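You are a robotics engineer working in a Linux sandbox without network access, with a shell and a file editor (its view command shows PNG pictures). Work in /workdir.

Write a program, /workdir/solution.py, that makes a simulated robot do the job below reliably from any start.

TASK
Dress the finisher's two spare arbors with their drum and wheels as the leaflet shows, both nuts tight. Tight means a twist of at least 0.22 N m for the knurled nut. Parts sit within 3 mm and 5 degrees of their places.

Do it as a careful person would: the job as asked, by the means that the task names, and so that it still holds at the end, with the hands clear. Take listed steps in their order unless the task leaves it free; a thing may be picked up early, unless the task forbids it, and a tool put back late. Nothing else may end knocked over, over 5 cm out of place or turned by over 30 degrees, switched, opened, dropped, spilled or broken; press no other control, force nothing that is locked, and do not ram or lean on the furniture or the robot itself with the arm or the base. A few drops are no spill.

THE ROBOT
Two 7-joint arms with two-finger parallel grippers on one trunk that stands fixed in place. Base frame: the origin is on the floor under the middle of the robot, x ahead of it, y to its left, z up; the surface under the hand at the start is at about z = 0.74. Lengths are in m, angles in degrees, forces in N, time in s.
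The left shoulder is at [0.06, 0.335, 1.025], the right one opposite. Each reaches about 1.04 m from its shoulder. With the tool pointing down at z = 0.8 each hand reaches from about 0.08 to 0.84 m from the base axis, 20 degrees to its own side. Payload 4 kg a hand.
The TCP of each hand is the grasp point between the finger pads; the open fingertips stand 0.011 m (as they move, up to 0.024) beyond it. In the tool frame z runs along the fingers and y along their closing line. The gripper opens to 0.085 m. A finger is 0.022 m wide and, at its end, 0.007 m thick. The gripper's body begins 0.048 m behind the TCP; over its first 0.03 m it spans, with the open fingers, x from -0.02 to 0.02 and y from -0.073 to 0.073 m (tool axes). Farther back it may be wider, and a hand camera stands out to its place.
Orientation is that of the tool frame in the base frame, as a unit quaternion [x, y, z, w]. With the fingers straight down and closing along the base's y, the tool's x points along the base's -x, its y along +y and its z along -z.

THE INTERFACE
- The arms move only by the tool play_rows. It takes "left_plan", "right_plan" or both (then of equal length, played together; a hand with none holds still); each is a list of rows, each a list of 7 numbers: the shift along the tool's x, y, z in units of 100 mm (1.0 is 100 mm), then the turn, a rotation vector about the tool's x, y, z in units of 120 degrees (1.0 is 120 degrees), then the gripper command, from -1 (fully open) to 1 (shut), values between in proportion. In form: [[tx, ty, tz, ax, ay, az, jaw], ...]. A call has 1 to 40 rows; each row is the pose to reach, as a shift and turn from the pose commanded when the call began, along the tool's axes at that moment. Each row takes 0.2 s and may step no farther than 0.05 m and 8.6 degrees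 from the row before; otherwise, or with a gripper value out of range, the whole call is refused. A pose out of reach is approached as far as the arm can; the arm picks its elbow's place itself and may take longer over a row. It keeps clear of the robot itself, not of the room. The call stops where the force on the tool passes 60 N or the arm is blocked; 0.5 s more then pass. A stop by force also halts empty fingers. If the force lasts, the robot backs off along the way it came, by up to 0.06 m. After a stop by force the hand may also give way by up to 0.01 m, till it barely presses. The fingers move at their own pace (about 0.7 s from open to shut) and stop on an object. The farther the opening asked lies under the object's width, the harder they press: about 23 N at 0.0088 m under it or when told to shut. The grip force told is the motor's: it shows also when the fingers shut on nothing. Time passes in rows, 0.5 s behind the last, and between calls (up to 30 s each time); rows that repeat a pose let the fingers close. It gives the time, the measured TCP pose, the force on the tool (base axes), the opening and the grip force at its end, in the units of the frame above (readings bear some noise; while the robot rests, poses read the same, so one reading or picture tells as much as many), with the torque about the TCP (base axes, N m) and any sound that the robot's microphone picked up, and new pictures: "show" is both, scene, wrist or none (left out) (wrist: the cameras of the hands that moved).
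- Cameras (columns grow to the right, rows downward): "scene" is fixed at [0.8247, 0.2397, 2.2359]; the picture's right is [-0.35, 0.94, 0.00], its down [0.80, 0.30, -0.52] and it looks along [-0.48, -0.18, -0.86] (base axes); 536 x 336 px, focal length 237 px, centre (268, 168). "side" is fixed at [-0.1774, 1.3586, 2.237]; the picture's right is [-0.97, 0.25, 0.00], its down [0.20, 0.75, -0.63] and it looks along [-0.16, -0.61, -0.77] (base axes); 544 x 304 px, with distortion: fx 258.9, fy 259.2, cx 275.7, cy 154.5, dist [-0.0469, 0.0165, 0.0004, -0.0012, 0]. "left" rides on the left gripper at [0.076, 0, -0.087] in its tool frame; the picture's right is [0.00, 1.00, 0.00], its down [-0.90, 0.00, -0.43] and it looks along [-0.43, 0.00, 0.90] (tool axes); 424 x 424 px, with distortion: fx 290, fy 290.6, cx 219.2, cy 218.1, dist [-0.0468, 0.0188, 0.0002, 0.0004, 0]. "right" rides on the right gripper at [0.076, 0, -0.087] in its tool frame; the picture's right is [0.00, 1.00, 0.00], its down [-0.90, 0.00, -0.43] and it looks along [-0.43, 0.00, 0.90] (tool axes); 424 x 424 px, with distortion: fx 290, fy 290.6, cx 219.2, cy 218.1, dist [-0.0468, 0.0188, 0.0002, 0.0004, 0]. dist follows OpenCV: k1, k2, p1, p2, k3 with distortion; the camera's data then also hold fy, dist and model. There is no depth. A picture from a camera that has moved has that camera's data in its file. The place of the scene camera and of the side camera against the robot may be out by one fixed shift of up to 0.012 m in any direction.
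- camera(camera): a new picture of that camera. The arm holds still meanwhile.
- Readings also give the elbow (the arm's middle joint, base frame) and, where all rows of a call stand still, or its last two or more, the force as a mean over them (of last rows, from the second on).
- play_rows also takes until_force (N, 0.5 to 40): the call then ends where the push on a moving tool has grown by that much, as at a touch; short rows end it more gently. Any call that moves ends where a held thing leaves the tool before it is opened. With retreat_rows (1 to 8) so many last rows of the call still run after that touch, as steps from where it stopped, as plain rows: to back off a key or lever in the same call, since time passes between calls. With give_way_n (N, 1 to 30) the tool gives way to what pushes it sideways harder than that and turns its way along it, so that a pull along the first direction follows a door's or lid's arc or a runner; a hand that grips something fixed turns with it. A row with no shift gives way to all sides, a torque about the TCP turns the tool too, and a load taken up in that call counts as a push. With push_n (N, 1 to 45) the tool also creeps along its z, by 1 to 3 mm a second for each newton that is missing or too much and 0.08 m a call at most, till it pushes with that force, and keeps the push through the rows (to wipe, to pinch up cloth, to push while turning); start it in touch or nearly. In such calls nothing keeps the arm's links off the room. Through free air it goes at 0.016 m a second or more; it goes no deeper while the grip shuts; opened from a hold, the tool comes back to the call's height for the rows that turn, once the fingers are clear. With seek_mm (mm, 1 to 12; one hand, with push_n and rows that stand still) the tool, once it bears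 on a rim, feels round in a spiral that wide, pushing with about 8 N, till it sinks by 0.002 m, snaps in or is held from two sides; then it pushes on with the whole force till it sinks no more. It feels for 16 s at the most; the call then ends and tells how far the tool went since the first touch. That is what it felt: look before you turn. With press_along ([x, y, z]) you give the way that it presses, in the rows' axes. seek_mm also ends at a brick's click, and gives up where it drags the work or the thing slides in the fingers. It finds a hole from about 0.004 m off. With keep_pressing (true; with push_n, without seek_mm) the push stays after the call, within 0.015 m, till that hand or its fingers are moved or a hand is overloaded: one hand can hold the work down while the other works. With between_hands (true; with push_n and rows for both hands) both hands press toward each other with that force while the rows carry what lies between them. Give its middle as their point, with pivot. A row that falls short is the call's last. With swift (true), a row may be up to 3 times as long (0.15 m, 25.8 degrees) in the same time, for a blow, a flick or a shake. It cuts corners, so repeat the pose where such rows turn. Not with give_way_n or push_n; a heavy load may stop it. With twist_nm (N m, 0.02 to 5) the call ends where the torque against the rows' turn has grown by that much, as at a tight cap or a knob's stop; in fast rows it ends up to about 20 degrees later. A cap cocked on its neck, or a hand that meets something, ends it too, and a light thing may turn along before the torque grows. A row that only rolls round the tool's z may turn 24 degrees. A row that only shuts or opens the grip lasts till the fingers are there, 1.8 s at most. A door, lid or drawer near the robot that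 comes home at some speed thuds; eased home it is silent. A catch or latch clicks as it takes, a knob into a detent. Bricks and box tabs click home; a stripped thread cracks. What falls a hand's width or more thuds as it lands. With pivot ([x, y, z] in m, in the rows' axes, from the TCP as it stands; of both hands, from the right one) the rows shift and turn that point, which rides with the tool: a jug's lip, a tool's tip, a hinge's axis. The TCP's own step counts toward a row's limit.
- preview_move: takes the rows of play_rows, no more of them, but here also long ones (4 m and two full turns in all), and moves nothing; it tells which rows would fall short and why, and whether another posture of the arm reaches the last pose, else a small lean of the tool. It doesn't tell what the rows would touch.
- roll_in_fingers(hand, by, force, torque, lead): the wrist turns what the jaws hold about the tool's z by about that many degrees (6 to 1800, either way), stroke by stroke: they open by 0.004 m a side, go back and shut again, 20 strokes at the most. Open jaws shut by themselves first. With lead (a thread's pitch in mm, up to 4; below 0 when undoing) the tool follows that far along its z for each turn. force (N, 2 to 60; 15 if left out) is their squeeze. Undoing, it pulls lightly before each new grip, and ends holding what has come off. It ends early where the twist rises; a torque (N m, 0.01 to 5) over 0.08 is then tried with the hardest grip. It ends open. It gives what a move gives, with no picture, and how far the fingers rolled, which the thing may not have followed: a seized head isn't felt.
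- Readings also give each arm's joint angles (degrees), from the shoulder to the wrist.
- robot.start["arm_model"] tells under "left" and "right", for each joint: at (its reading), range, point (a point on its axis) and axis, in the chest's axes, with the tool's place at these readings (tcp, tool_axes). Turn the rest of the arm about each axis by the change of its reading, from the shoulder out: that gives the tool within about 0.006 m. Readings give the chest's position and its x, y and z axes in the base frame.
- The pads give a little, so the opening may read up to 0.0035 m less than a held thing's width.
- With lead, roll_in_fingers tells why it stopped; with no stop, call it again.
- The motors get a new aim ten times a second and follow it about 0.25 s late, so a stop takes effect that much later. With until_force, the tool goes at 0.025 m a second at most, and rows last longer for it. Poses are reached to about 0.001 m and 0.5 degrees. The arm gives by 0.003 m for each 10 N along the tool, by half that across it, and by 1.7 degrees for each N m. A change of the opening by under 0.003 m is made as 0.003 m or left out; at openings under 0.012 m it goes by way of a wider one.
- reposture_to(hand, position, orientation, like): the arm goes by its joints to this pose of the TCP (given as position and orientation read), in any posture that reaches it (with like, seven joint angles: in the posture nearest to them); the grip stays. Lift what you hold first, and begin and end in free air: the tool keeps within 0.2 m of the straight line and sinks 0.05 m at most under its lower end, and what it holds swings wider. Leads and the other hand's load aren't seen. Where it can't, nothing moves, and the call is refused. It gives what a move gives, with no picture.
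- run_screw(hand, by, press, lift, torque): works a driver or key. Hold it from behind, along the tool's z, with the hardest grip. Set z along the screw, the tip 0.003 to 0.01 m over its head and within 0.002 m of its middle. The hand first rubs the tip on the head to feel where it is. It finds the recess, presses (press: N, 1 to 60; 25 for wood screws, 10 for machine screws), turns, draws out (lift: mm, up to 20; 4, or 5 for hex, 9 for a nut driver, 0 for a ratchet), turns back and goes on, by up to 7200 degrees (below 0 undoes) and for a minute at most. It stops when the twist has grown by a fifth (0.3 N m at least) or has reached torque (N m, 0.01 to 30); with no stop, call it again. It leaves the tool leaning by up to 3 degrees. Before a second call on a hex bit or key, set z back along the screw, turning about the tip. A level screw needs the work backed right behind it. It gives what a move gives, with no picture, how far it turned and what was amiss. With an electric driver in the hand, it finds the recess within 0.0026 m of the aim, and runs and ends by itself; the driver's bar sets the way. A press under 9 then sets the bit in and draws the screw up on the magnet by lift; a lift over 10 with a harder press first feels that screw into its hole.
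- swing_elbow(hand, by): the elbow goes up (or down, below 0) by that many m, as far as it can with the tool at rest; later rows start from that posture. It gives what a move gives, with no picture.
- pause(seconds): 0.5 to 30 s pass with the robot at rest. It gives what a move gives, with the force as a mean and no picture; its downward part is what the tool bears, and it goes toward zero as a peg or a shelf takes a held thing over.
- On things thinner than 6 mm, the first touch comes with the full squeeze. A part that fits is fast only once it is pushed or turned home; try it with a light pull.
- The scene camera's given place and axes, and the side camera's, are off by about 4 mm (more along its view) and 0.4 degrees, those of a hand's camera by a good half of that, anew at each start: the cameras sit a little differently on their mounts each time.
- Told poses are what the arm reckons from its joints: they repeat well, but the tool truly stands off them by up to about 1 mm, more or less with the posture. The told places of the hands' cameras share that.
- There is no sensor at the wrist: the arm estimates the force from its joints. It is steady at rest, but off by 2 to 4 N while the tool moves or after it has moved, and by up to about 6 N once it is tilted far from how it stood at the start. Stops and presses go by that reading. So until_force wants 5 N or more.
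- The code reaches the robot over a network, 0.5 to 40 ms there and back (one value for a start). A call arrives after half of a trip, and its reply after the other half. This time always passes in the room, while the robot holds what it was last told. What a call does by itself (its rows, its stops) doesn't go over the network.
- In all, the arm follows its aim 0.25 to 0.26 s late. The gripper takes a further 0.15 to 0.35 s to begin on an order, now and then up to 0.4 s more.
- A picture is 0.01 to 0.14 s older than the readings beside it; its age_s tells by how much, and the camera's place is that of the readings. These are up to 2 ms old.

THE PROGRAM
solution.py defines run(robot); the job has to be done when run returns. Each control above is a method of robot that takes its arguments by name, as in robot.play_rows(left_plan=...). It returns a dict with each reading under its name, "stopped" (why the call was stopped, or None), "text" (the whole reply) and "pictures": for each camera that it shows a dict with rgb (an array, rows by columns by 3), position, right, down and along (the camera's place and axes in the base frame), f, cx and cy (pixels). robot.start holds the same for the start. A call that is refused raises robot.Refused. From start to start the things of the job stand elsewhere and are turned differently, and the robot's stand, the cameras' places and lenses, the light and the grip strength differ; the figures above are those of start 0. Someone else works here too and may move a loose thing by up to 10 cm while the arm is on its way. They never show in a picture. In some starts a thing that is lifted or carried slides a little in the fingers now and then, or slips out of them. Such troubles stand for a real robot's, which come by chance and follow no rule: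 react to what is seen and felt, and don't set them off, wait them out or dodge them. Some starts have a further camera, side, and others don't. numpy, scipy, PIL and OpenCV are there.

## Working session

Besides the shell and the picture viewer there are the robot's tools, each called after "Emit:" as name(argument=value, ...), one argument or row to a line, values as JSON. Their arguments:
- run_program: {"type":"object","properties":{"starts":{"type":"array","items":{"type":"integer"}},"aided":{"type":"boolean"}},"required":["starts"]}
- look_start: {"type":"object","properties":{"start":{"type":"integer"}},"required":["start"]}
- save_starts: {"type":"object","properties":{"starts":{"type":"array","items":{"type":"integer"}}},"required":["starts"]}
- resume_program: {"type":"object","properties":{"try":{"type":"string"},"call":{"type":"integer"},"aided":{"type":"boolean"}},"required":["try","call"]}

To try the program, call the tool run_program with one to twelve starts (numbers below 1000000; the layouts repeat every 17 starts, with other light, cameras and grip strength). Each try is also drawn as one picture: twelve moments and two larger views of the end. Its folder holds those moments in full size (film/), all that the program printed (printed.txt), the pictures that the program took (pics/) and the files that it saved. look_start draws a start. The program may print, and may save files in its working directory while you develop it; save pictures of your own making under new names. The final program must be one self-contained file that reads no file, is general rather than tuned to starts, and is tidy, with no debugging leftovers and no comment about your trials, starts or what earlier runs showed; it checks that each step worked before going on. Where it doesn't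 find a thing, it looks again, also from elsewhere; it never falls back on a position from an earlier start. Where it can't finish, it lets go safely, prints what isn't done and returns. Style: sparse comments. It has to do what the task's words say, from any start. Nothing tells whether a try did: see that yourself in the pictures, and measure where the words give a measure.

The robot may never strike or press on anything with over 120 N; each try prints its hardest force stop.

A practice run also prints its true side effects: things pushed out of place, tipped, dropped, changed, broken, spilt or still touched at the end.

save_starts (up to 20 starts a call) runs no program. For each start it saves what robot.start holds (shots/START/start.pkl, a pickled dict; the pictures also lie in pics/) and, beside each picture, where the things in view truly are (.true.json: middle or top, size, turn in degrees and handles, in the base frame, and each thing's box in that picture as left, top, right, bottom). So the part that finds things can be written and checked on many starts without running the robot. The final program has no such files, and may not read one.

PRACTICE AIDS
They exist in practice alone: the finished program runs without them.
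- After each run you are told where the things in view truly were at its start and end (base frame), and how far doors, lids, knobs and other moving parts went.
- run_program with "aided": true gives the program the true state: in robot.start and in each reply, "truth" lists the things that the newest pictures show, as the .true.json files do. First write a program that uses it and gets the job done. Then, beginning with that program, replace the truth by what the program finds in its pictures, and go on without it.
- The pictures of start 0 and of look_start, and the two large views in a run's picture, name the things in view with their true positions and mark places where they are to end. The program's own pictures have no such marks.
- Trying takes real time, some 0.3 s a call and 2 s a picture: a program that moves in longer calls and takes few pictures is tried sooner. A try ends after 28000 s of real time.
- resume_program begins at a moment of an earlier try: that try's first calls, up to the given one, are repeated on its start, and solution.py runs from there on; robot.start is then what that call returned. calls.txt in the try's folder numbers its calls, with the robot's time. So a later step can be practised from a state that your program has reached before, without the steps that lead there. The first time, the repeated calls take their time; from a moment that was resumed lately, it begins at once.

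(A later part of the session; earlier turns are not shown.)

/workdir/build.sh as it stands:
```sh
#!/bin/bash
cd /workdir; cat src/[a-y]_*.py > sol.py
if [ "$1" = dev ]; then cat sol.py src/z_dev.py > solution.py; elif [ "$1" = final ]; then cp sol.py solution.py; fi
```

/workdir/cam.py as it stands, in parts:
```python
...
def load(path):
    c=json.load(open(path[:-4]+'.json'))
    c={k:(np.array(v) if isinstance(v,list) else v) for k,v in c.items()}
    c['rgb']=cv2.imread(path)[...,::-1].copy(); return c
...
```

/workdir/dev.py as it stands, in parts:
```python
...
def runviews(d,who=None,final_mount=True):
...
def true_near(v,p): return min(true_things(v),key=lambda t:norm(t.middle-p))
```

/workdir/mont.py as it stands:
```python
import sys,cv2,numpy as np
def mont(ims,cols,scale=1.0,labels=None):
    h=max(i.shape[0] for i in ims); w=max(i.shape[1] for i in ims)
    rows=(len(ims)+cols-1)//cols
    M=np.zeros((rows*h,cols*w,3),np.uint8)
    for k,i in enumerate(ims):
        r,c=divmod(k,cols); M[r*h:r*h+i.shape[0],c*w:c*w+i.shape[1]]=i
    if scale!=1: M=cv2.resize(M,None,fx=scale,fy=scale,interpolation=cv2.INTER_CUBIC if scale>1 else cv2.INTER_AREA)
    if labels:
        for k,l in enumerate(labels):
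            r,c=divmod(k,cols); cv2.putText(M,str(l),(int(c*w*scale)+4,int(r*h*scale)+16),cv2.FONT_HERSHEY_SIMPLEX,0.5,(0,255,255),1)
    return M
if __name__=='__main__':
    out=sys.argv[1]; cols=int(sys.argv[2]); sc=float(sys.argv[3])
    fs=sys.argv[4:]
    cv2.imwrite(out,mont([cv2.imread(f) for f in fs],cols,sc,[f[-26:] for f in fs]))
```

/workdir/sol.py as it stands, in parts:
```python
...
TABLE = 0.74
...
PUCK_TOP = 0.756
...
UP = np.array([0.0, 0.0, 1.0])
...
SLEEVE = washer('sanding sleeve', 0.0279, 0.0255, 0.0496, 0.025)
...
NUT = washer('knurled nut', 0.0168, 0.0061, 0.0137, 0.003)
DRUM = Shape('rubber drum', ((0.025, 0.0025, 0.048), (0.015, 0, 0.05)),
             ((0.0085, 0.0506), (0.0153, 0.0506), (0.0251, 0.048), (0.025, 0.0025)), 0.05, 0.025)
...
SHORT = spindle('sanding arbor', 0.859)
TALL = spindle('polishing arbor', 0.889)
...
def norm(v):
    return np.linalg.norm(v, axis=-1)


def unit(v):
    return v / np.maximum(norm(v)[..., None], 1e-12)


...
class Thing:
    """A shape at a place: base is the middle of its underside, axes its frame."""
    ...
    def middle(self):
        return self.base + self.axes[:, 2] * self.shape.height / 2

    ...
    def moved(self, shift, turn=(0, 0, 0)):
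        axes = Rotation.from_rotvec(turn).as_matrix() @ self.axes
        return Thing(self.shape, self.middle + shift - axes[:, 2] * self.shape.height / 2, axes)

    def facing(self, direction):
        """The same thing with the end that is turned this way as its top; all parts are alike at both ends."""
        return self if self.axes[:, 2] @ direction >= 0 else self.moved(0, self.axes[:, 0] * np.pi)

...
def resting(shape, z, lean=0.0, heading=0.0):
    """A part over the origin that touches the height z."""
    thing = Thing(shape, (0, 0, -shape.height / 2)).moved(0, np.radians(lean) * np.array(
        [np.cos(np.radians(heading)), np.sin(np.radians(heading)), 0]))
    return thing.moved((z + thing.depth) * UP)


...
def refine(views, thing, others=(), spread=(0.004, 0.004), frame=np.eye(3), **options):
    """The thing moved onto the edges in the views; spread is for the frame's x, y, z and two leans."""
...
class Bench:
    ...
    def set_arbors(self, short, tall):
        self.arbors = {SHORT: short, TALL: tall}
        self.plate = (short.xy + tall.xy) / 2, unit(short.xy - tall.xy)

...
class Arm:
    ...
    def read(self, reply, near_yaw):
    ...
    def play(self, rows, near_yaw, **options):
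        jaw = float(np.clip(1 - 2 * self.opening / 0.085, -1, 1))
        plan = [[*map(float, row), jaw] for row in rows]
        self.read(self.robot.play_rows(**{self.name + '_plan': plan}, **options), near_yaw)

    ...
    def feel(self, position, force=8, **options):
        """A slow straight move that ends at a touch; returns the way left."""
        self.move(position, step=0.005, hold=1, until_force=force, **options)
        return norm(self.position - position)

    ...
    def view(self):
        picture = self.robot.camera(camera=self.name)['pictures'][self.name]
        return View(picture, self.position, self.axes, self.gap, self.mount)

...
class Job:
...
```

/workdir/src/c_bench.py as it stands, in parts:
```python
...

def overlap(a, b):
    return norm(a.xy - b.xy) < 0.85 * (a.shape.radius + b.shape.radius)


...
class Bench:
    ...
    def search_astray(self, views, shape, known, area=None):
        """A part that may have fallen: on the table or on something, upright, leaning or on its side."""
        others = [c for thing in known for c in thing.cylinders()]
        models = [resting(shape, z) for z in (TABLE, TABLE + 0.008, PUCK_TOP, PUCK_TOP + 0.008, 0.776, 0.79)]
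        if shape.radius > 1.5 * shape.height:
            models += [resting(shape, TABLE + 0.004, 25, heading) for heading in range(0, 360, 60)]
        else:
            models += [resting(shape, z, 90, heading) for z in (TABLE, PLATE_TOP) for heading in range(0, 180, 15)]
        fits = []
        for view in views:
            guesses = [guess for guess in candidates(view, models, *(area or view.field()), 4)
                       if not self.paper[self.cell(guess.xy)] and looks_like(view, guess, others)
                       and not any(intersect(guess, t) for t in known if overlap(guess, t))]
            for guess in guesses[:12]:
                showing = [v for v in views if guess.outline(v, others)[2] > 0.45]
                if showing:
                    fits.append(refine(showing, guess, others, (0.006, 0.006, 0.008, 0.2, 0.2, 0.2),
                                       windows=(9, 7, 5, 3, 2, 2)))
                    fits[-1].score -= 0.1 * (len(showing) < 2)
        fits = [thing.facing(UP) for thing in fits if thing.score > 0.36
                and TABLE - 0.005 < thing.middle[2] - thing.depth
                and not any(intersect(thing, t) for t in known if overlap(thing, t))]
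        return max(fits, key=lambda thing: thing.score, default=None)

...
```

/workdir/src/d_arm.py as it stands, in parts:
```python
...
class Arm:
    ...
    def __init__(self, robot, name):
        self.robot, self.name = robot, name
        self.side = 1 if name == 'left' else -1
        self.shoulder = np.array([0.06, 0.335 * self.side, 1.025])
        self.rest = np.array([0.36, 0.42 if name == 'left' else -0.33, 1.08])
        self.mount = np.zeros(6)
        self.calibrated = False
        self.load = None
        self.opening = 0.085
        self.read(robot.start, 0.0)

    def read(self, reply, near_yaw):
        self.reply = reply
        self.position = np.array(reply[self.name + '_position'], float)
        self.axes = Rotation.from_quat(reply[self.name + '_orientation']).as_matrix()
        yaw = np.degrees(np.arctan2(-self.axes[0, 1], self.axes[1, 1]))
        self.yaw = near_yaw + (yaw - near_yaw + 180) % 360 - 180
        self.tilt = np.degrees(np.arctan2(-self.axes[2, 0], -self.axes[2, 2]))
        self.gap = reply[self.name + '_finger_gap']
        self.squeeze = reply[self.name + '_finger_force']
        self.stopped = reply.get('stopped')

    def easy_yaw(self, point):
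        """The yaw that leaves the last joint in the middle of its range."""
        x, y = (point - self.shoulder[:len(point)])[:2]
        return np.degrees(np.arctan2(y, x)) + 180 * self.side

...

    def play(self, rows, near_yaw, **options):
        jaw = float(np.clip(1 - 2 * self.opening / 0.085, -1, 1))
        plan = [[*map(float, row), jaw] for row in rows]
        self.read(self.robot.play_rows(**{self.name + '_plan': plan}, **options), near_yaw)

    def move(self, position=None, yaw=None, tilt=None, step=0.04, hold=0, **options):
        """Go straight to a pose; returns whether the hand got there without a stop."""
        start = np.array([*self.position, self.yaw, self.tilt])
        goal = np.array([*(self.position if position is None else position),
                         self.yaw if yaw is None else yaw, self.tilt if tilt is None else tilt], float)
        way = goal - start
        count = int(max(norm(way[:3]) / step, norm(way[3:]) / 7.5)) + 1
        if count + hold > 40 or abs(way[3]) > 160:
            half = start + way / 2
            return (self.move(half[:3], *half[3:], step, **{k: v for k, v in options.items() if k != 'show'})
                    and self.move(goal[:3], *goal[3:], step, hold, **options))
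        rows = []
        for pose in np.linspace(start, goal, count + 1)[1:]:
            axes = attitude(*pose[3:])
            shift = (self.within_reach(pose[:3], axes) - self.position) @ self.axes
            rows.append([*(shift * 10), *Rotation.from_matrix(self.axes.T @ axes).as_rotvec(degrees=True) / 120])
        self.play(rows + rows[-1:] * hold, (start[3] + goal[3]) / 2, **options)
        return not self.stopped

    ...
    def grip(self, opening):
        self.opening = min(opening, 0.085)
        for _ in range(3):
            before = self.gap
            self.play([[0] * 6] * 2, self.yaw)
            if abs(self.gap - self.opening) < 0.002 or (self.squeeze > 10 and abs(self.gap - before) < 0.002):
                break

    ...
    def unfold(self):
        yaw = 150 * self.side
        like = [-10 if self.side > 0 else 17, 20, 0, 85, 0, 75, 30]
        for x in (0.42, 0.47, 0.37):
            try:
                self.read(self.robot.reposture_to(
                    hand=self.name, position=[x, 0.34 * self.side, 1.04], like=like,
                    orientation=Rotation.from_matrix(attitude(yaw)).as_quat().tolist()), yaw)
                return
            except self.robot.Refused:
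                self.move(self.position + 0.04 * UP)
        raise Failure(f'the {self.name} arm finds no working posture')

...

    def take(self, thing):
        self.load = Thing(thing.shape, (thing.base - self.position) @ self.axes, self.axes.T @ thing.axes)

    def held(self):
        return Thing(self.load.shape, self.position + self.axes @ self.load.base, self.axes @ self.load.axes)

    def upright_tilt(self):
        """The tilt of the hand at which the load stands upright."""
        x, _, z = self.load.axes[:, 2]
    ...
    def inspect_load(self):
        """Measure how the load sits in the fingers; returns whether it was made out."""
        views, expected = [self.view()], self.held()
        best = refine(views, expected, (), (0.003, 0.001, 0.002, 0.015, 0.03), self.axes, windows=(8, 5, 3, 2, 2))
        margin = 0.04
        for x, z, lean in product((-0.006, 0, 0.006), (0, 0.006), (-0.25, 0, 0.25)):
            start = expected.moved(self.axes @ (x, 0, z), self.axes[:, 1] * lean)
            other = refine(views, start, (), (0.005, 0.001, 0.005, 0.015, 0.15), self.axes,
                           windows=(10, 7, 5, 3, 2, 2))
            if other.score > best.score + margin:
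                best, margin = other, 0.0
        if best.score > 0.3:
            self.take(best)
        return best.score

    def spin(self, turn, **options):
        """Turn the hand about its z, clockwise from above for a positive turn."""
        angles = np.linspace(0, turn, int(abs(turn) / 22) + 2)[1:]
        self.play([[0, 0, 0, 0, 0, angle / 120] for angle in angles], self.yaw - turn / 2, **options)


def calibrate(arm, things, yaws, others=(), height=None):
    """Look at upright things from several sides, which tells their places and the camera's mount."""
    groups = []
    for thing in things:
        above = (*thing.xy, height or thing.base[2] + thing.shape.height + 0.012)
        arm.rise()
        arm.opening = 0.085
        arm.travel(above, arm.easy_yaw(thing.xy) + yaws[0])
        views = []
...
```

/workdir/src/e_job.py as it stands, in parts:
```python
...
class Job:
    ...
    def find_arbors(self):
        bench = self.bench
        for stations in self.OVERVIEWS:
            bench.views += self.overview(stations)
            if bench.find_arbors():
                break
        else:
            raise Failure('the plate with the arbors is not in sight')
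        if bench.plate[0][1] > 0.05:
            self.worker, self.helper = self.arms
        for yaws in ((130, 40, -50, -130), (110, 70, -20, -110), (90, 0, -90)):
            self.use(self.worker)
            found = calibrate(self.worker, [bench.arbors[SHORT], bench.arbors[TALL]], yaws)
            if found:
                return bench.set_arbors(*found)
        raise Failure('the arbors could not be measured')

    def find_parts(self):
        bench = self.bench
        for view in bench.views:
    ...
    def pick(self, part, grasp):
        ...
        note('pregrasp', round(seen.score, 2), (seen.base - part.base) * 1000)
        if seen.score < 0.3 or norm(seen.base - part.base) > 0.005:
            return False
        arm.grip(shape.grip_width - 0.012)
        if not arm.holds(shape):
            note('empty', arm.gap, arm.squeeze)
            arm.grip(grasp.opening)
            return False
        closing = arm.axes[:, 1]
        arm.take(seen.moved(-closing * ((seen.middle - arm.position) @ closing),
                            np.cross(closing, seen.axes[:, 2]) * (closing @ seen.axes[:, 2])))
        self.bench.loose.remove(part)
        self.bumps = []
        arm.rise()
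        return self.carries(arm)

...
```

View /workdir/v/a.png

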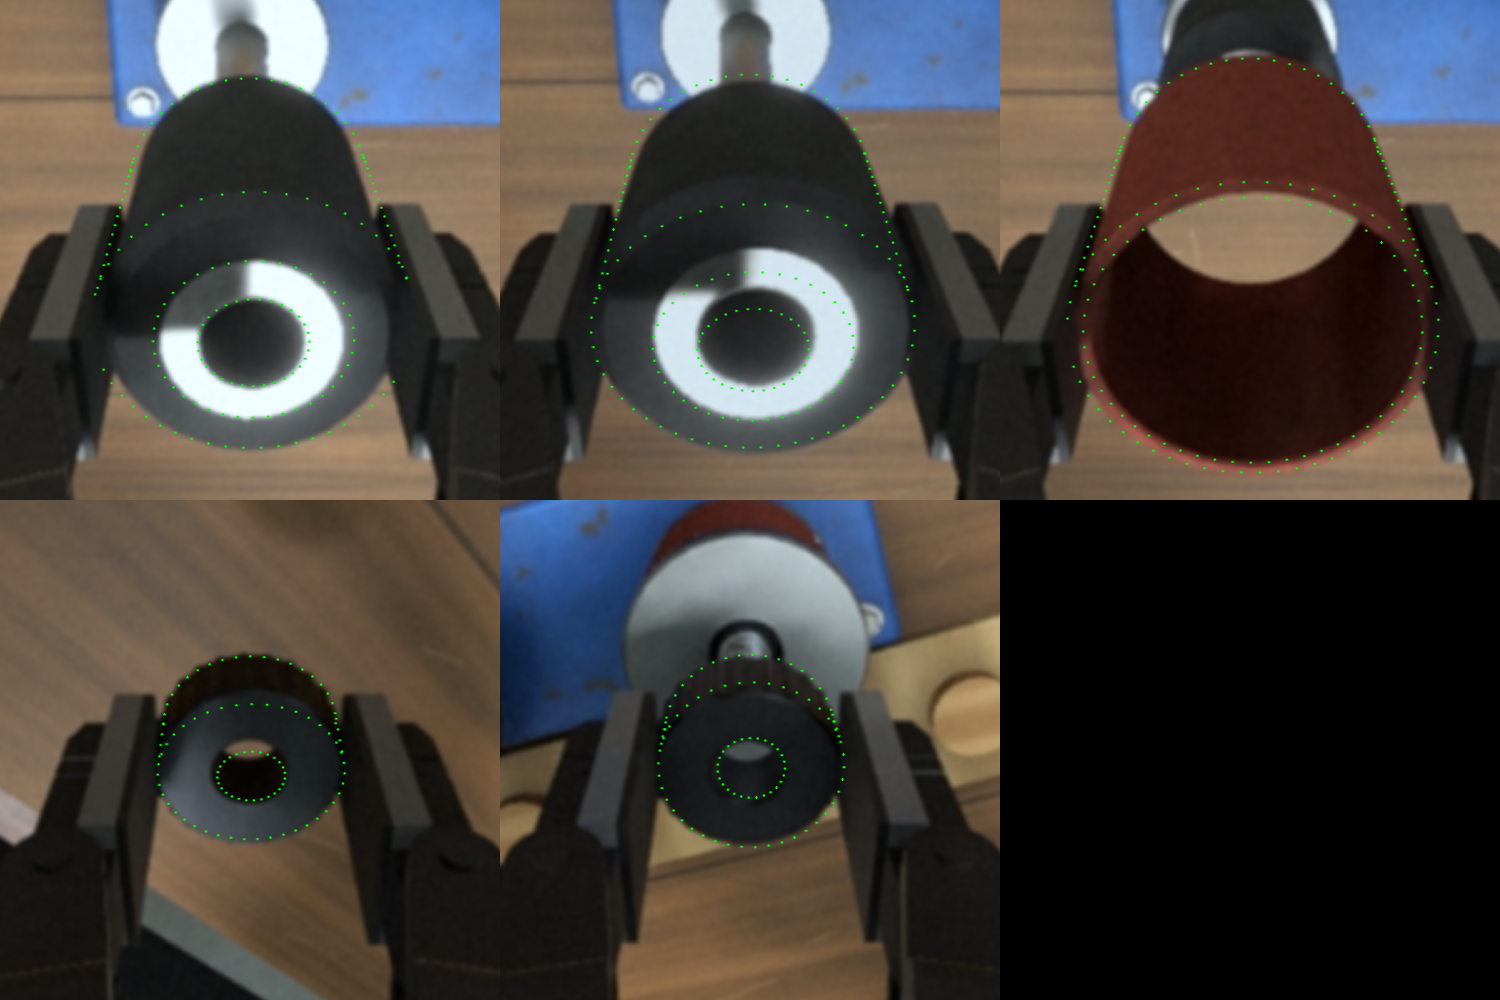

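```bash
cd /workdir && cat > t9.py <<'E'
from dev import *
import sys
f=lambda a:' '.join('%+.1f'%x for x in a*1000)
for run in ('012','013'):
  for v in runviews(run,['inspect_load']):
    ax=v.r['axes']; t=true_near(v,v.r['position'])
    print(run,v.r['n'],v.r['hand'][0],'%14s gap %.4f kin-true %s lean %.1f true %d'%(t.shape.name,v.r['gap'],f((v.load.middle-t.middle)@ax),v.load.lean,t.score))
E
python t9.py; sed -n '105,125p;428,445p' runs/013_start17/calls.txt | cut -c1-200
```

```text
012 49 r         flange gap 0.0577 kin-true -0.4 +0.6 -0.2 lean 0.7 true 1
012 70 r         flange gap 0.0571 kin-true -1.6 -0.6 +0.4 lean 0.4 true 0
012 91 r    rubber drum gap 0.0451 kin-true -0.7 -0.2 -0.6 lean 0.6 true 0
012 99 r    rubber drum gap 0.0496 kin-true -4.2 +0.3 +3.2 lean 6.9 true 10
012 107 r    rubber drum gap 0.0496 kin-true +0.9 -0.5 -2.4 lean 14.1 true 8
012 116 r    rubber drum gap 0.0484 kin-true +2.9 +0.5 -3.4 lean 5.1 true 1
012 134 r    rubber drum gap 0.0445 kin-true -1.1 +0.4 +0.1 lean 0.3 true 0
012 158 r sanding sleeve gap 0.0532 kin-true +0.2 -0.5 +0.3 lean 1.1 true 1
012 180 r    brush wheel gap 0.0353 kin-true +0.4 +0.7 -0.7 lean 0.6 true 1
012 201 r   brass spacer gap 0.0260 kin-true -0.3 +0.1 -4.1 lean 0.4 true 0
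012 209 r   brass spacer gap 0.0260 kin-true +1.5 -0.6 -2.6 lean 0.9 true 1
012 230 r     felt wheel gap 0.0372 kin-true +1.2 -0.3 +0.5 lean 0.9 true 1
012 238 r     felt wheel gap 0.0372 kin-true +1.4 -0.1 -1.3 lean 0.1 true 1
012 246 r     felt wheel gap 0.0372 kin-true +1.4 +0.4 -1.5 lean 1.5 true 1
012 255 r     felt wheel gap 0.0367 kin-true +1.1 -0.0 -2.3 lean 0.2 true 0
012 273 r     felt wheel gap 0.0367 kin-true +1.3 -0.1 -0.4 lean 0.8 true 1
012 326 r         flange gap 0.0580 kin-true -1.7 +0.5 -0.3 lean 0.4 true 0
013 66 r         flange gap 0.0571 kin-true -0.8 +0.4 -1.1 lean 15.6 true 8
013 88 r         flange gap 0.0577 kin-true -0.2 -0.2 +0.1 lean 0.7 true 1
013 109 r    rubber drum gap 0.0451 kin-true -0.4 -0.3 +0.4 lean 0.3 true 0
013 117 r    rubber drum gap 0.0496 kin-true -4.8 +0.6 +5.4 lean 5.3 true 7
013 140 r sanding sleeve gap 0.0532 kin-true +0.6 +0.4 +0.4 lean 0.2 true 0
013 163 r    brush wheel gap 0.0353 kin-true +1.7 -0.1 -0.3 lean 0.9 true 1
013 211 r   brass spacer gap 0.0280 kin-true +3.2 -0.2 -3.8 lean 16.7 true 9
013 229 r   brass spacer gap 0.0260 kin-true -0.1 -0.4 -0.2 lean 0.3 true 0
013 266 r     felt wheel gap 0.0356 kin-true +1.3 -0.1 -1.1 lean 1.4 true 2
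013 315 r         flange gap 0.0577 kin-true +0.8 -0.2 -2.2 lean 8.8 true 4
013 337 r         flange gap 0.0580 kin-true -0.4 +0.5 -0.4 lean 0.6 true 1
013 359 l    knurled nut gap 0.0328 kin-true -0.8 -0.0 +0.1 lean 48.9 true 49
013 382 r    knurled nut gap 0.0339 kin-true +2.3 -0.2 -5.2 lean 16.4 true 8
013 431 r    knurled nut gap 0.0336 kin-true +5.3 -0.5 -7.2 lean 14.0 true 173
105 157.7 s play_rows
106 159.2 s play_rows
107 160.3 s play_rows
108 161.2 s play_rows
109 161.2 s camera
110 162.4 s play_rows
111 163.3 s play_rows
112 165.1 s play_rows
113 170.1 s play_rows
114 171.4 s play_rows
115 172.3 s play_rows
116 173.2 s play_rows
117 173.2 s camera
118 174.4 s play_rows
119 175.3 s play_rows
120 178.1 s play_rows
121 185.0 s play_rows
122 186.3 s play_rows
123 187.4 s play_rows
124 188.5 s play_rows
125 188.5 s camera
428 648.0 s play_rows
429 649.3 s play_rows
430 650.2 s play_rows
431 650.2 s camera
432 651.6 s play_rows
433 652.5 s play_rows
434 653.7 s play_rows
435 658.7 s play_rows
436 666.1 s play_rows
437 668.3 s play_rows
438 669.2 s play_rows
439 673.5 s play_rows
440 674.4 s play_rows
441 740.8 s roll_in_fingers
442 742.2 s play_rows
443 745.3 s play_rows
444 748.6 s play_rows
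445 749.5 s play_rows
```

```bash
cd /workdir && cat > mkexp.py <<'E'
"""mkexp.py RUN BODY: solution.py = sol.py + state of RUN + experiment body"""
import sys, pickle, glob, os
os.system('./build.sh')
R=pickle.load(open(glob.glob(f'/workdir/runs/{sys.argv[1]}*')[0]+'/rec.pkl','rb'))
src=open('sol.py').read()+'\nMOUNTS=%s\nARBORS=%s\n'%([m.tolist() for m in R['mounts']],[a.tolist() for a in R['arbors']])
src+='''
def restore(robot):
    job = Job(robot)
    for arm, m in zip(job.arms, MOUNTS): arm.mount = np.array(m); arm.calibrated = True
    job.bench.set_arbors(Thing(SHORT, ARBORS[0]), Thing(TALL, ARBORS[1]))
    return job
def tell(arm, tag, name='knurled nut'):
    arm.view()
    t = min((t for t in _STATE['truth'] if t['name'] == name), key=lambda t: norm(np.array(t['centre']) - arm.position), default=None)
    print(tag, 't %.0f' % _STATE['t'], 'tcp', arm.position.round(4), 'yaw %.0f' % arm.yaw, 'gap', arm.gap, 'true', t and (t['centre'], t['tilt'], t.get('turn')), 'F', arm.reply[arm.name + '_wrist_force'], 'M', arm.reply[arm.name + '_moment'][2], str(arm.stopped)[:70])
'''+open(sys.argv[2]).read()+open('src/z_dev.py').read()
open('solution.py','w').write(src)
E
cat > e1.py <<'E'
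def run(robot):
    job = restore(robot); arm = job.worker; arm.opening = NUT.grip_width - 0.012
    arm.read(robot.start, -80)
    tell(arm, 'start')
    print({k: v for k, v in _STATE['truth'][0].items()})
    arm.play([[0] * 6] * 3, arm.yaw, push_n=8, seek_mm=3)
    print(arm.reply['text'][:1200])
    tell(arm, 'seek')
    arm.feel(arm.position + 0.012 * UP, 8)
    tell(arm, 'pull')
E
python mkexp.py 013 e1.py && tail -5 runs/013_start17/calls.txt && cat runs/013_start17/printed.txt | tail; ls runs/013_start17
```

```text
537 1009.0 s play_rows
538 1009.7 s play_rows
539 1010.4 s play_rows
540 1011.1 s play_rows
541 1011.8 s play_rows
Stopped: the nut on the sanding arbor does not get tight
Not done: knurled nut on the sanding arbor
Not done: knurled nut on the polishing arbor
t 1012 calls 541 cpu 44
calls.txt
film
film.png
log.txt
pics
printed.txt
rec.pkl
solution.py
```

Emit:
resume_program(
  try="013_start17",
  call=434,
  aided=true,
)

```text
start 17: the program ran to its end; ended at 660 s after 5 calls; force stops 0; side effects: arbor nut1 is still touched; picture: runs/014_start17/film.png
truly, at the start (base frame, m): steel flange middle [0.683, 0.034, 0.76], turned -89.0 degrees; rubber drum middle [0.449, -0.066, 0.765], turned -149.0 degrees; sanding sleeve middle [0.462, 0.137, 0.765], turned -77.0 degrees; steel flange middle [0.685, -0.056, 0.76], turned -89.0 degrees; steel flange middle [0.686, -0.146, 0.76], turned -89.0 degrees; brush wheel middle [0.475, -0.335, 0.757], turned 150.0 degrees; brass spacer middle [0.591, 0.101, 0.747], turned -165.0 degrees; felt wheel middle [0.693, -0.414, 0.756], turned 162.0 degrees; steel flange middle [0.687, -0.236, 0.76], turned -89.0 degrees; knurled nut middle [0.641, 0.251, 0.747], turned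 -89.0 degrees; knurled nut middle [0.839, 0.063, 0.747], turned 129.0 degrees; flange board middle [0.685, -0.101, 0.748], turned -89.0 degrees; heel block middle [0.61, 0.32, 0.763], turned -90.0 degrees
truly, at the end (base frame, m): steel flange middle [0.605, -0.034, 0.838], turned -53.0 degrees; rubber drum middle [0.605, -0.034, 0.809], turned -174.0 degrees; sanding sleeve middle [0.604, -0.035, 0.809], turned -126.0 degrees; steel flange middle [0.605, -0.034, 0.78], turned -99.0 degrees; steel flange middle [0.605, -0.166, 0.78], turned -117.0 degrees; brush wheel middle [0.605, -0.166, 0.801], turned 157.0 degrees; brass spacer middle [0.605, -0.166, 0.825], turned 157.0 degrees; felt wheel middle [0.605, -0.166, 0.848], turned 155.0 degrees; steel flange middle [0.606, -0.166, 0.868], turned -88.0 degrees; knurled nut middle [0.641, 0.251, 0.747], turned -89.0 degrees; knurled nut middle [0.605, -0.033, 0.861], turned 155.0 degrees; flange board middle [0.685, -0.101, 0.748], turned -89.0 degrees; heel block middle [0.61, 0.32, 0.763], turned -90.0 degrees; leaflet middle [0.94, -0.205, 0.873], turned -93.0 degrees; brass keeper middle [0.75, 0.31, 0.759], turned -90.0 degrees
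start t 0 tcp [ 0.6021 -0.0333  0.8898] yaw -16 gap 0.0336 true ([0.607, -0.034, 0.866], 179, None) F [-0.6, -1.8, 2.8] M 0.0 stopped in row 4 (right hand): the force on the tool changed by as muc
{'name': 'steel flange', 'centre': [0.605, -0.034, 0.838], 'size': [0.058, 0.058, 0.008], 'yaw': -53.0, 'tilt': 0, 'foot_top_z': [0.834, 0.842]}
t: 659.0
left_position: [0.361, 0.4186, 1.0819]
left_orientation: [1.0, -0.001, 0.0, -0.003]
left_wrist_force: [1.0, 0.1, -1.1]
left_mean force: [0.81, 0.01, -0.87]
left_moment: [-0.04, 0.3, -0.05]
left_finger_gap: 0.0479
left_finger_force: 0.0
left_joint angles: [19.2, -0.6, 35.6, 100.4, 0.6, 79.9, 16.5]
left_elbow: [0.0622, 0.3359, 1.4459]
right_position: [0.6008, -0.0322, 0.873]
right_orientation: [0.141, 0.99, -0.003, 0.01]
right_wrist_force: [1.1, -1.9, 3.5]
right_mean force: [-0.94, -2.41, 7.34]
right_moment: [0.06, 0.07, 0.16]
right_finger_gap: 0.0336
right_finger_force: 43.9
right_joint angles: [-138.4, -53.0, -146.2, 60.9, -26.9, 72.4, 152.5]
right_elbow: [0.302, -0.093, 1.2751]
right joints allow a turn about the tool's z of: [340.0, -30.0]
the right tool went since the first touch: [-0.0013, 0.001, -0.0167]
chest position: [0.0001, -0.0, 1.0247]
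chest axes: [[1.0, 0.0, 0.0], [0.0, 1.0, 0.0], [0.0, 0.0, 1.0]]
stopped in row 3 (right hand): it sank and bears again, or is held from two sides; the commanded pose is now the measured one
seek t 659 tcp [ 0.6008 -0.0322  0.873 ] yaw -16 gap 0.0336 true ([0.605, -0.033, 0.849], 180, None) F [1.1, -1.9, 3.5] M 0.16 stopped in row 3 (right hand): it sank and bears again, or is held fro
pull t 660 tcp [ 0.6007 -0.0322  0.8852] yaw -16 gap 0.0336 true ([0.605, -0.033, 0.861], 180, None) F [-0.7, -0.2, -0.1] M 0.06 None
t 660 calls 5 cpu 1
```

```bash
cd /workdir; for r in 006 007 008 009 010; do echo == $r; grep -n -i 'nut' runs/${r}_start0/printed.txt | cut -c1-150 | head -6;  grep -n -i 'nut' runs/${r}_start0/solution.py | cut -c1-170 | head -6; done
```

```text
== 006
55:nut truth ([0.64, 0.251, 0.747], 0, -89.0)
59:nut truth ([0.839, 0.063, 0.747], 0, 129.0)
69:nut truth ([0.479, 0.051, 0.747], 0, -89.0)
66:    off=pick(L,'nut',xy,0.743,0.034,yaw,tilt)
68:    L.go([*P[:2],0.95],yaw,tilt); L.go(P+[0,0,0.01],yaw,tilt); L.go(P-[0,0,0.002],yaw,tilt,step=0.004,until_force=6); letgo(L,'nut',np.array(dst),0.034)
86:    off=pick(R,'nut',[0.48,0.05],0.743,0.034,-150); put(R,'nut',S,off,0.74,0.857,0.85,0.034,-150)
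== 007
1:nut truth ([0.48, -0.05, 0.747], 0, 138.0)
71:    off=pick(R,'nut',[0.48,-0.05],0.743,0.034,-150); put(R,'nut',S,off,0.74,0.857,0.85,0.034,-150)
74:        o=robot.camera(camera='right'); print(tr(o,'nut',S), o.keys() if i==0 else '')
== 008
66:    print({k[:25]:str(v)[:330] for k,v in o.items() if k not in STD and v is not None and 'left' not in k and 'mean' not in k},o['t'],o['right_position'],o['right_wris
== 009
66:    print({k[:25]:str(v)[:330] for k,v in o.items() if k not in STD and v is not None and 'left' not in k and 'mean' not in k},o['t'],o['right_position'],o['right_wris
77:        o2=robot.camera(camera='right'); print(tr(o2,'nut',S))
== 010
66:    print({k[:25]:str(v)[:330] for k,v in o.items() if k not in STD and v is not None and 'left' not in k and 'mean' not in k},o['t'],o['right_position'],o['right_wris
75:    def sh(o): print(o['stopped'] and o['stopped'][:60],o.get('heard'),round(R.yaw,1),o['right_moment'],o['right_wrist_force'],o['right_finger_gap'],o['right_finger_fo
```

```bash
cd /workdir && sed -n '60,95p' runs/006_start0/solution.py | cut -c1-220; sed -n '55,85p' runs/006_start0/printed.txt | cut -c1-170; sed -n '66,80p' runs/007_start0/solution.py | cut -c1-200; cut -c1-170 runs/007_start0/printed.txt | head -20
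```

```text
    e=P(zseat-0.003); e[2]=max(e[2],zmin)
    o=H.go(e,yaw,tilt,step=0.005,until_force=force,show='wrist'); print(' down',tr(o,name,xy),H.F,H.p-P(zseat))
def letgo(H,name,xy,w):
    H.grip(min(0.085,w+0.016)); H.grip(min(0.085,w+0.016)); z=H.R[:,2]
    o=H.go(H.p-z*0.04+[0,0,0.02],show='wrist'); print(' left',tr(o,name,xy),o['t'])
def relay(L,xy,dst,yaw,tilt):
    off=pick(L,'nut',xy,0.743,0.034,yaw,tilt)
    P=np.r_[dst,0]-Rot.from_euler('z',yaw,degrees=True).apply(off)
    L.go([*P[:2],0.95],yaw,tilt); L.go(P+[0,0,0.01],yaw,tilt); L.go(P-[0,0,0.002],yaw,tilt,step=0.004,until_force=6); letgo(L,'nut',np.array(dst),0.034)
    L.go([0.42,0.35,1.05],90,0)
def run(robot):
    L=Hand(robot,'left'); R=Hand(robot,'right')
    L.home([0.42,0.30,1.05],90); R.home([0.45,-0.2,1.05],-90)
    L.go([0.47,0.10,1.05],270,45,show='wrist'); R.go(yaw=-180);  L.go(yaw=270,show='wrist'); L.go([0.42,0.4,1.05],150,0)
    S=np.array([0.605,-0.035]); T=np.array([0.605,-0.165])
    off=pick(R,'flange',[0.687,-0.235],0.7545,0.058,-150); put(R,'flange',T,off,0.756,0.886,0.776,0.058,-150,zmin=0.81); letgo(R,'flange',T,0.058)
    off=pick(R,'flange',[0.683,0.035],0.751,0.058,-45,25); put(R,'flange',S,off,0.756,0.856,0.776,0.058,-45,25); letgo(R,'flange',S,0.058)
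    off=pick(R,'drum',[0.449,-0.065],0.765,0.05,-90); put(R,'drum',S,off,0.74,0.856,0.784,0.05,-90); letgo(R,'drum',S,0.05)
    off=pick(R,'sleeve',[0.461,0.137],0.765,0.055,-90); put(R,'sleeve',S,off,0.74,0.836,0.784,0.055,-90,force=15); letgo(R,'sleeve',S,0.055)
    off=pick(R,'brush',[0.475,-0.335],0.765,0.037,-90); put(R,'brush',T,off,0.74,0.886,0.784,0.037,-90); letgo(R,'brush',T,0.037)
    off=pick(R,'spacer',[0.591,0.101],0.743,0.028,-90); put(R,'spacer',T,off,0.74,0.886,0.818,0.028,-90); letgo(R,'spacer',T,0.028)
    off=pick(R,'felt',[0.693,-0.413],0.764,0.037,-90); put(R,'felt',T,off,0.74,0.886,0.832,0.037,-90); letgo(R,'felt',T,0.037)
    off=pick(R,'flange',[0.685,-0.055],0.7545,0.058,-180); put(R,'flange',S,off,0.756,0.856,0.834,0.058,-180); letgo(R,'flange',S,0.058)
    R.go([0.45,-0.3,1.0],-90,0)
    relay(L,[0.64,0.251],[0.48,0.05],90,0); relay(L,[0.839,0.063],[0.48,-0.05],160,-24)
    off=pick(R,'flange',[0.686,-0.145],0.7545,0.058,-180); put(R,'flange',T,off,0.756,0.886,0.864,0.058,-180); letgo(R,'flange',T,0.058)
    off=pick(R,'nut',[0.48,0.05],0.743,0.034,-150); put(R,'nut',S,off,0.74,0.857,0.85,0.034,-150)
    print('.'*1500)
nut truth ([0.64, 0.251, 0.747], 0, -89.0)
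 gap 0.034 22.3 [-0.1 -0.2 -1.4] [-0.2 -0.4 -0.4] [ 0.     -0.0003 -0.0011]
 gap 0.034
 left ([0.479, 0.051, 0.747], 0, -89.0) 223.8
nut truth ([0.839, 0.063, 0.747], 0, 129.0)
 gap 0.0328 22.7 [ 0.1  0.2 -0.2] [ 0.  -0.5 -0.2] [-0.0001  0.0005 -0.001 ]
 gap 0.0328
 left ([0.48, -0.05, 0.747], 0, 138.0) 247.3
flange truth ([0.686, -0.145, 0.76], 0, -89.0)
 gap 0.058 22.8 [ 1.2 -2.5 -2. ] [ 0.4 -2.5  1.6] [ 0.0005  0.0003 -0.    ]
 gap 0.058
 above ([0.606, -0.165, 0.894], 0, -89.0) [ 0.6 -3.2 -0.1] [ 0.001  -0.0003 -0.0002]
 down ([0.605, -0.165, 0.868], 0, -89.0) [-0.5 -3.1  4.3] [ 0.0001 -0.0005  0.    ]
 left ([0.605, -0.165, 0.868], 0, -89.0) 272.0
nut truth ([0.479, 0.051, 0.747], 0, -89.0)
 gap 0.0224 0.0 [ 1.2 -1.2 -1. ] [ 1.2 -1.1 -1.1] [-0.0003 -0.0007 -0.0001]
 gap 0.0224
 above ([0.535, -0.001, 0.747], 0, -87.0) [ 1.4 -1.8 -0.2] [-0.0007  0.     -0.0004]
 down ([0.535, -0.001, 0.747], 0, -87.0) [ 1.9 -3.   1.3] [ 0.0002 -0.0006 -0.0032]
..........................................................................................................................................................................
    print({k[:25]:str(v)[:330] for k,v in o.items() if k not in STD and v is not None and 'left' not in k},o['t'],o['right_position'],o['right_wrist_force'],o['right_moment'],o['right_finger_gap'],o['
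def run(robot):
    R=Hand(robot,'right')
    S=np.array([0.605,-0.035]); T=np.array([0.605,-0.165])
    R.go([*R.p[:2],0.96],gap=0.05)
    off=pick(R,'nut',[0.48,-0.05],0.743,0.034,-150); put(R,'nut',S,off,0.74,0.857,0.85,0.034,-150)
    for i in range(6):
        o=R.sync(robot.roll_in_fingers(hand='right',by=1800 if i else 360,lead=1.5,torque=0.35)); show(o,S)
        o=robot.camera(camera='right'); print(tr(o,'nut',S), o.keys() if i==0 else '')
nut truth ([0.48, -0.05, 0.747], 0, 138.0)
 gap 0.0316 19.4 [ 1.3 -2.  -0.7] [ 1.7 -2.5  0.1] [-0.0006 -0.0001 -0.0003]
 gap 0.0316
 above ([0.606, -0.035, 0.868], 0, 143.0) [ 1.1 -2.2 -0.2] [ 0.0001 -0.0008  0.    ]
   ! right {'stopped': 'stopped in row 3 (right hand): the force on the tool changed by as muc'}
 down ([0.606, -0.035, 0.866], 0, 143.0) [ 2.6 -2.4  1. ] [ 0.     -0.0004  0.0085]
{'stopped': 'the grip shut on nothing', 'right_mean force': '[-0.1, -0.37, -0.98]', 'heard': 'thud', 'fingers rolled': '190.0', 'strokes': '2'} 329.4 [0.6043, -0.034, 0.8
([0.535, -0.001, 0.747], 0, -87.0) dict_keys(['stopped', 'text', 'taken', 'truth', 'pictures'])
{'stopped': 'the twist at the wrist rose to the torque asked for', 'right_mean force': '[1.62, -1.78, -1.01]', 'fingers rolled': '184.0', 'strokes': '8'} 390.8 [0.6056, -
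([0.535, -0.001, 0.747], 0, -87.0) 
{'right_mean force': '[1.47, -0.76, 0.62]', 'fingers rolled': '263.0', 'strokes': '6'} 455.5 [0.6047, -0.0336, 0.8795] [1.4, -0.6, 0.7] [0.05, 0.04, 0.0] 0.0192 -122.7
([0.535, -0.001, 0.747], 0, -87.0) 
{'stopped': 'the twist at the wrist rose to the torque asked for', 'right_mean force': '[-0.11, -2.18, -1.25]', 'fingers rolled': '233.0', 'strokes': '7'} 517.3 [0.6039, 
([0.535, -0.001, 0.747], 0, -87.0) 
{'stopped': 'it turns too hard, or the strokes slip, at about 0.28 N m', 'right_mean force': '[1.43, -3.57, -0.6]', 'fingers rolled': '268.0', 'strokes': '7'} 591.4 [0.60
([0.535, -0.001, 0.747], 0, -87.0) 
{'stopped': 'the twist at the wrist rose to the torque asked for', 'right_mean force': '[2.09, -4.28, -0.16]', 'fingers rolled': '77.0', 'strokes': '3'} 616.9 [0.6043, -0
([0.535, -0.001, 0.747], 0, -87.0) 
```

```bash
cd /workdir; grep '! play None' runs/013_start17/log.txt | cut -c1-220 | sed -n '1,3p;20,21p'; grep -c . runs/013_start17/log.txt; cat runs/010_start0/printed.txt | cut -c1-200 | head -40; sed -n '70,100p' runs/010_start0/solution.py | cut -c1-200
```

```text
  819 #448 ! play None {'right hand out of reach, approached as f': 'row 5 (row 5: joint 7 at its end (1 is at the shoulder); short by 0.0 m and 5.0 degrees)'}
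  819 #449 ! play None {'right hand out of reach, approached as f': 'row 1 (row 1: joint 7 at its end (1 is at the shoulder); short by 0.0 m and 7.0 degrees)'}
  820 #450 ! play None {'right hand out of reach, approached as f': 'row 1 (row 1: joint 7 at its end (1 is at the shoulder); short by 0.0 m and 7.0 degrees)'}
  979 #495 ! play None {'right hand out of reach, approached as f': 'row 1 (row 1: joint 7 at its end (1 is at the shoulder); short by 0.016 m and 7.0 degrees)'}
  980 #496 ! play None {'right hand out of reach, approached as f': 'row 1 (row 1: joint 7 at its end (1 is at the shoulder); short by 0.016 m and 7.0 degrees)'}
199
None None -149.8 [0.4, -0.08, -0.15] [-0.2, -3.0, 1.0] 0.0336 22.2 -110.0
None None -139.8 [0.27, -0.31, 0.07] [1.2, -1.5, -1.5] 0.0328 22.6 -110.0
None None -130.7 [0.24, 0.31, -0.4] [1.4, -2.1, 0.1] 0.0316 22.7 -109.0
None None -120.3 [0.14, -0.19, -0.18] [-2.7, -2.7, 0.1] 0.0316 23.4 -99.0
None None -110.0 [0.35, 0.05, 0.02] [1.1, -2.6, 0.4] 0.0316 23.3 -88.0
None None -100.1 [0.31, -0.05, 0.13] [-0.5, -1.5, 0.5] 0.0316 22.7 -78.0
None None -90.0 [0.37, -0.11, -0.01] [0.1, -2.6, 0.1] 0.0316 23.4 -68.0
None None -98.0 [0.28, 0.25, 0.05] [1.2, -2.6, -0.3] 0.0316 23.0 -76.0
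None None -105.9 [0.14, 0.17, 0.03] [1.2, -1.3, 0.7] 0.0316 22.6 -84.0
None None -113.8 [0.69, 0.37, 0.02] [2.7, -4.6, -0.6] 0.0316 22.9 -92.0
None None -121.6 [0.14, 0.12, 0.18] [0.5, -1.8, -1.0] 0.0316 22.6 -100.0
None None -129.3 [0.28, -0.06, 0.27] [0.9, -2.8, -1.9] 0.0312 22.9 -107.0
None None -137.1 [0.17, 0.16, 0.5] [1.8, -1.2, -1.4] 0.032 22.9 -112.0
None None -145.6 [0.18, 0.01, 0.42] [2.0, -1.0, 1.3] 0.0332 22.9 -112.0
None None -153.3 [0.35, 0.05, 0.35] [-1.3, -3.2, -0.4] 0.034 22.3 -112.0
None None -161.7 [0.36, 0.37, 0.16] [1.6, -3.3, 0.9] 0.034 22.8 -112.0
None None -169.9 [0.33, 0.14, 0.01] [0.6, -3.2, -1.0] 0.0332 22.2 -112.0
None None -178.2 [0.24, 0.05, -0.02] [1.3, -3.0, 0.6] 0.0316 23.1 -112.0
None None -185.2 [0.28, 0.07, 0.53] [1.1, -2.9, -0.9] 0.0324 22.6 -112.0
None None -193.6 [0.32, 0.08, 0.36] [2.2, -2.3, -1.7] 0.0336 22.7 -112.0
None None -201.7 [0.21, -0.04, 0.19] [1.4, -1.9, -0.2] 0.034 22.6 -112.0
None None -209.8 [0.39, 0.05, 0.2] [1.2, -3.0, -0.3] 0.0336 23.1 -113.0
None None -217.9 [0.52, 0.01, -0.03] [1.4, -3.8, 1.7] 0.0328 22.2 -113.0
None None -150.0 [0.33, -0.17, 0.21] [-0.7, -0.9, -0.2] 0.0336 23.2 -112.0
stopped in row 3 (right hand): the torque grew by the amount None -152.1 [0.44, 0.15, -0.07] [0.4, -2.0, 0.5] 0.0336 22.7 -113.0
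stopped in row 3 (right hand): the torque grew by the amount None -154.1 [0.48, 0.29, -0.05] [1.9, -2.9, 0.4] 0.034 22.4 -113.0
    return R.sync(R.robot.play_rows(right_plan=rows,**kw),y-by)
def run(robot):
    R=Hand(robot,'right'); R.yaw=-220; R.sync(robot.start); R.jaw=-0.1
    S=np.array([0.605,-0.035]); T=np.array([0.605,-0.165])
    R.go([0.605,-0.034,0.869],-150,0,hold=2)
    def sh(o): print(o['stopped'] and o['stopped'][:60],o.get('heard'),round(R.yaw,1),o['right_moment'],o['right_wrist_force'],o['right_finger_gap'],o['right_finger_force'],tr(o,'nut',S)[2] if tr(o,'n
    sh(R.grip(0.0,show='wrist'))
    for i in range(6): sh(roll(R,-10,per=4,show='wrist'))
    for i in range(16): sh(roll(R,8,per=4,show='wrist'))
    R.grip(0.048); R.go([0.605,-0.034,0.869],-150,0,hold=2); sh(R.grip(0.0,show='wrist'))
    sh(roll(R,60,per=2,twist_nm=0.3,show='wrist'))
    sh(roll(R,60,per=2,twist_nm=0.3,show='wrist'))
```

```bash
cd /workdir && cp -r src src_bak1 && python - <<'E'
import re
p='src/d_arm.py'; s=open(p).read()
s=s.replace("self.read(robot.start, 0.0)","self.read(robot.start)")
s=s.replace('''    def read(self, reply, near_yaw):
        self.reply = reply
''','''    def read(self, reply):
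        self.reply = reply
''')
s=s.replace('''        yaw = np.degrees(np.arctan2(-self.axes[0, 1], self.axes[1, 1]))
        self.yaw = near_yaw + (yaw - near_yaw + 180) % 360 - 180
''','''        yaw, easy = np.degrees(np.arctan2(-self.axes[0, 1], self.axes[1, 1])), self.easy_yaw(self.position)
        self.yaw = easy + (yaw - easy + 180) % 360 - 180
''')
s=s.replace("        self.stopped = reply.get('stopped')\n","        self.stopped = reply.get('stopped') or next((key for key in reply if 'out of reach' in key), '')\n")
s=s.replace("def play(self, rows, near_yaw, **options):","def play(self, rows, **options):").replace("plan}, **options), near_yaw)","plan}, **options))")
s=s.replace('''            return (self.move(half[:3], *half[3:], step, **{k: v for k, v in options.items() if k != 'show'})
                    and''','''            return (self.move(half[:3], *half[3:], step, **options)
                    and''')
s=s.replace("self.play(rows + rows[-1:] * hold, (start[3] + goal[3]) / 2, **options)","self.play(rows + rows[-1:] * hold, **options)")
s=s.replace("self.play([[0] * 6] * 2, self.yaw)","self.play([[0] * 6] * 2)")
s=s.replace(".as_quat().tolist()), yaw)",".as_quat().tolist()))")
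s=s.replace('''    def take(self, thing):
        self.load = Thing(thing.shape, (thing.base - self.position) @ self.axes, self.axes.T @ thing.axes)
''','''    def take(self, thing):
        """Keep how a thing sits between the pads, which square it up and squash it if it is soft."""
        shape = thing.shape
        x, _, z = axis = unit(thing.axes[:, 2] @ self.axes * (1, 0, 1))
        squash = min((self.gap + 0.001) / shape.grip_width, 1) if shape in (DRUM, SLEEVE) else 1
        self.load = Thing(shape, (thing.middle - self.position) @ self.axes - axis * shape.height / 2,
                          np.array([[z, 0, x], [0, squash, 0], [-x, 0, z]]))
''')
s=s.replace('''        views, expected = [self.view()], self.held()
''','''        self.take(self.held())
        views, expected = [self.view()], self.held()
''')
s=s[:s.index("    def spin(self")]+'''    def spin(self, turn, lead=0.0, step=22, **options):
        """Turn the hand about its z, clockwise from above for a positive turn, advancing by lead a turn."""
        angles = np.linspace(0, turn, int(abs(turn) / step) + 2)[1:]
        self.play([[0, 0, 10 * lead * angle / 360, 0, 0, angle / 120] for angle in angles], **options)


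'''+s[s.index("def calibrate("):]
open(p,'w').write(s)

p='src/c_bench.py'; s=open(p).read()
s=s.replace('''                    fits.append(refine(showing, guess, others, (0.006, 0.006, 0.008, 0.2, 0.2, 0.2),
                                       windows=(9, 7, 5, 3, 2, 2)))
''','''                    free = refine(showing, guess, others, (0.006, 0.006, 0.008, 0.2, 0.2, 0.2),
                                  windows=(9, 7, 5, 3, 2, 2))
                    fits.append(settled(showing, free, others))
''')
s=s.replace('''def overlap(a, b):''','''def settled(views, thing, others):
    """The thing standing or lying squarely on table, plate or peg, if that explains the views as well."""
    heading = np.degrees(np.arctan2(thing.axes[1, 2], thing.axes[0, 2])) + 90
    guesses = [resting(thing.shape, z, 90 * (thing.lean > 45), heading).moved(thing.middle * (1, 1, 0))
               for z in (TABLE, PUCK_TOP)]
    guess = min(guesses, key=lambda guess: abs(guess.middle[2] - thing.middle[2]))
    square = refine(views, guess, others, (0.004, 0.004, 1e-5, 1e-4, 1e-4, 0.1))
    return square if square.score > thing.score - 0.04 else thing


def overlap(a, b):''')
open(p,'w').write(s)

p='src/e_job.py'; s=open(p).read()
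s=s.replace('''        if found:
            part.base, part.axes, part.doubtful = found.base, found.axes, False
            if found.lean < 4:
                part.base, part.axes = found.middle - part.shape.height / 2 * UP, np.eye(3)
        return bool(found)
''','''        if found:
            found = found.facing(part.axes[:, 2] if found.lean > 45 else UP)
            part.base, part.axes, part.doubtful = found.base, found.axes, False
        return bool(found)
''')
s=s.replace('''        closing = arm.axes[:, 1]
        arm.take(seen.moved(-closing * ((seen.middle - arm.position) @ closing),
                            np.cross(closing, seen.axes[:, 2]) * (closing @ seen.axes[:, 2])))
''','''        closing = arm.axes[:, 1]
        arm.take(seen.moved(-closing * ((seen.middle - arm.position) @ closing)))
''')
open(p,'w').write(s)
E
grep -n "def carries" -A200 src/e_job.py | head -5
```

```text
183:    def carries(self, arm):
184-        """Whether the load is still in the fingers; a lost one is expected under the hand."""
185-        if arm.load and not (arm.holds(arm.load.shape) and 'left the tool' not in str(arm.stopped)):
186-            arm.grip(arm.opening)
187-            if not arm.holds(arm.load.shape):
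```

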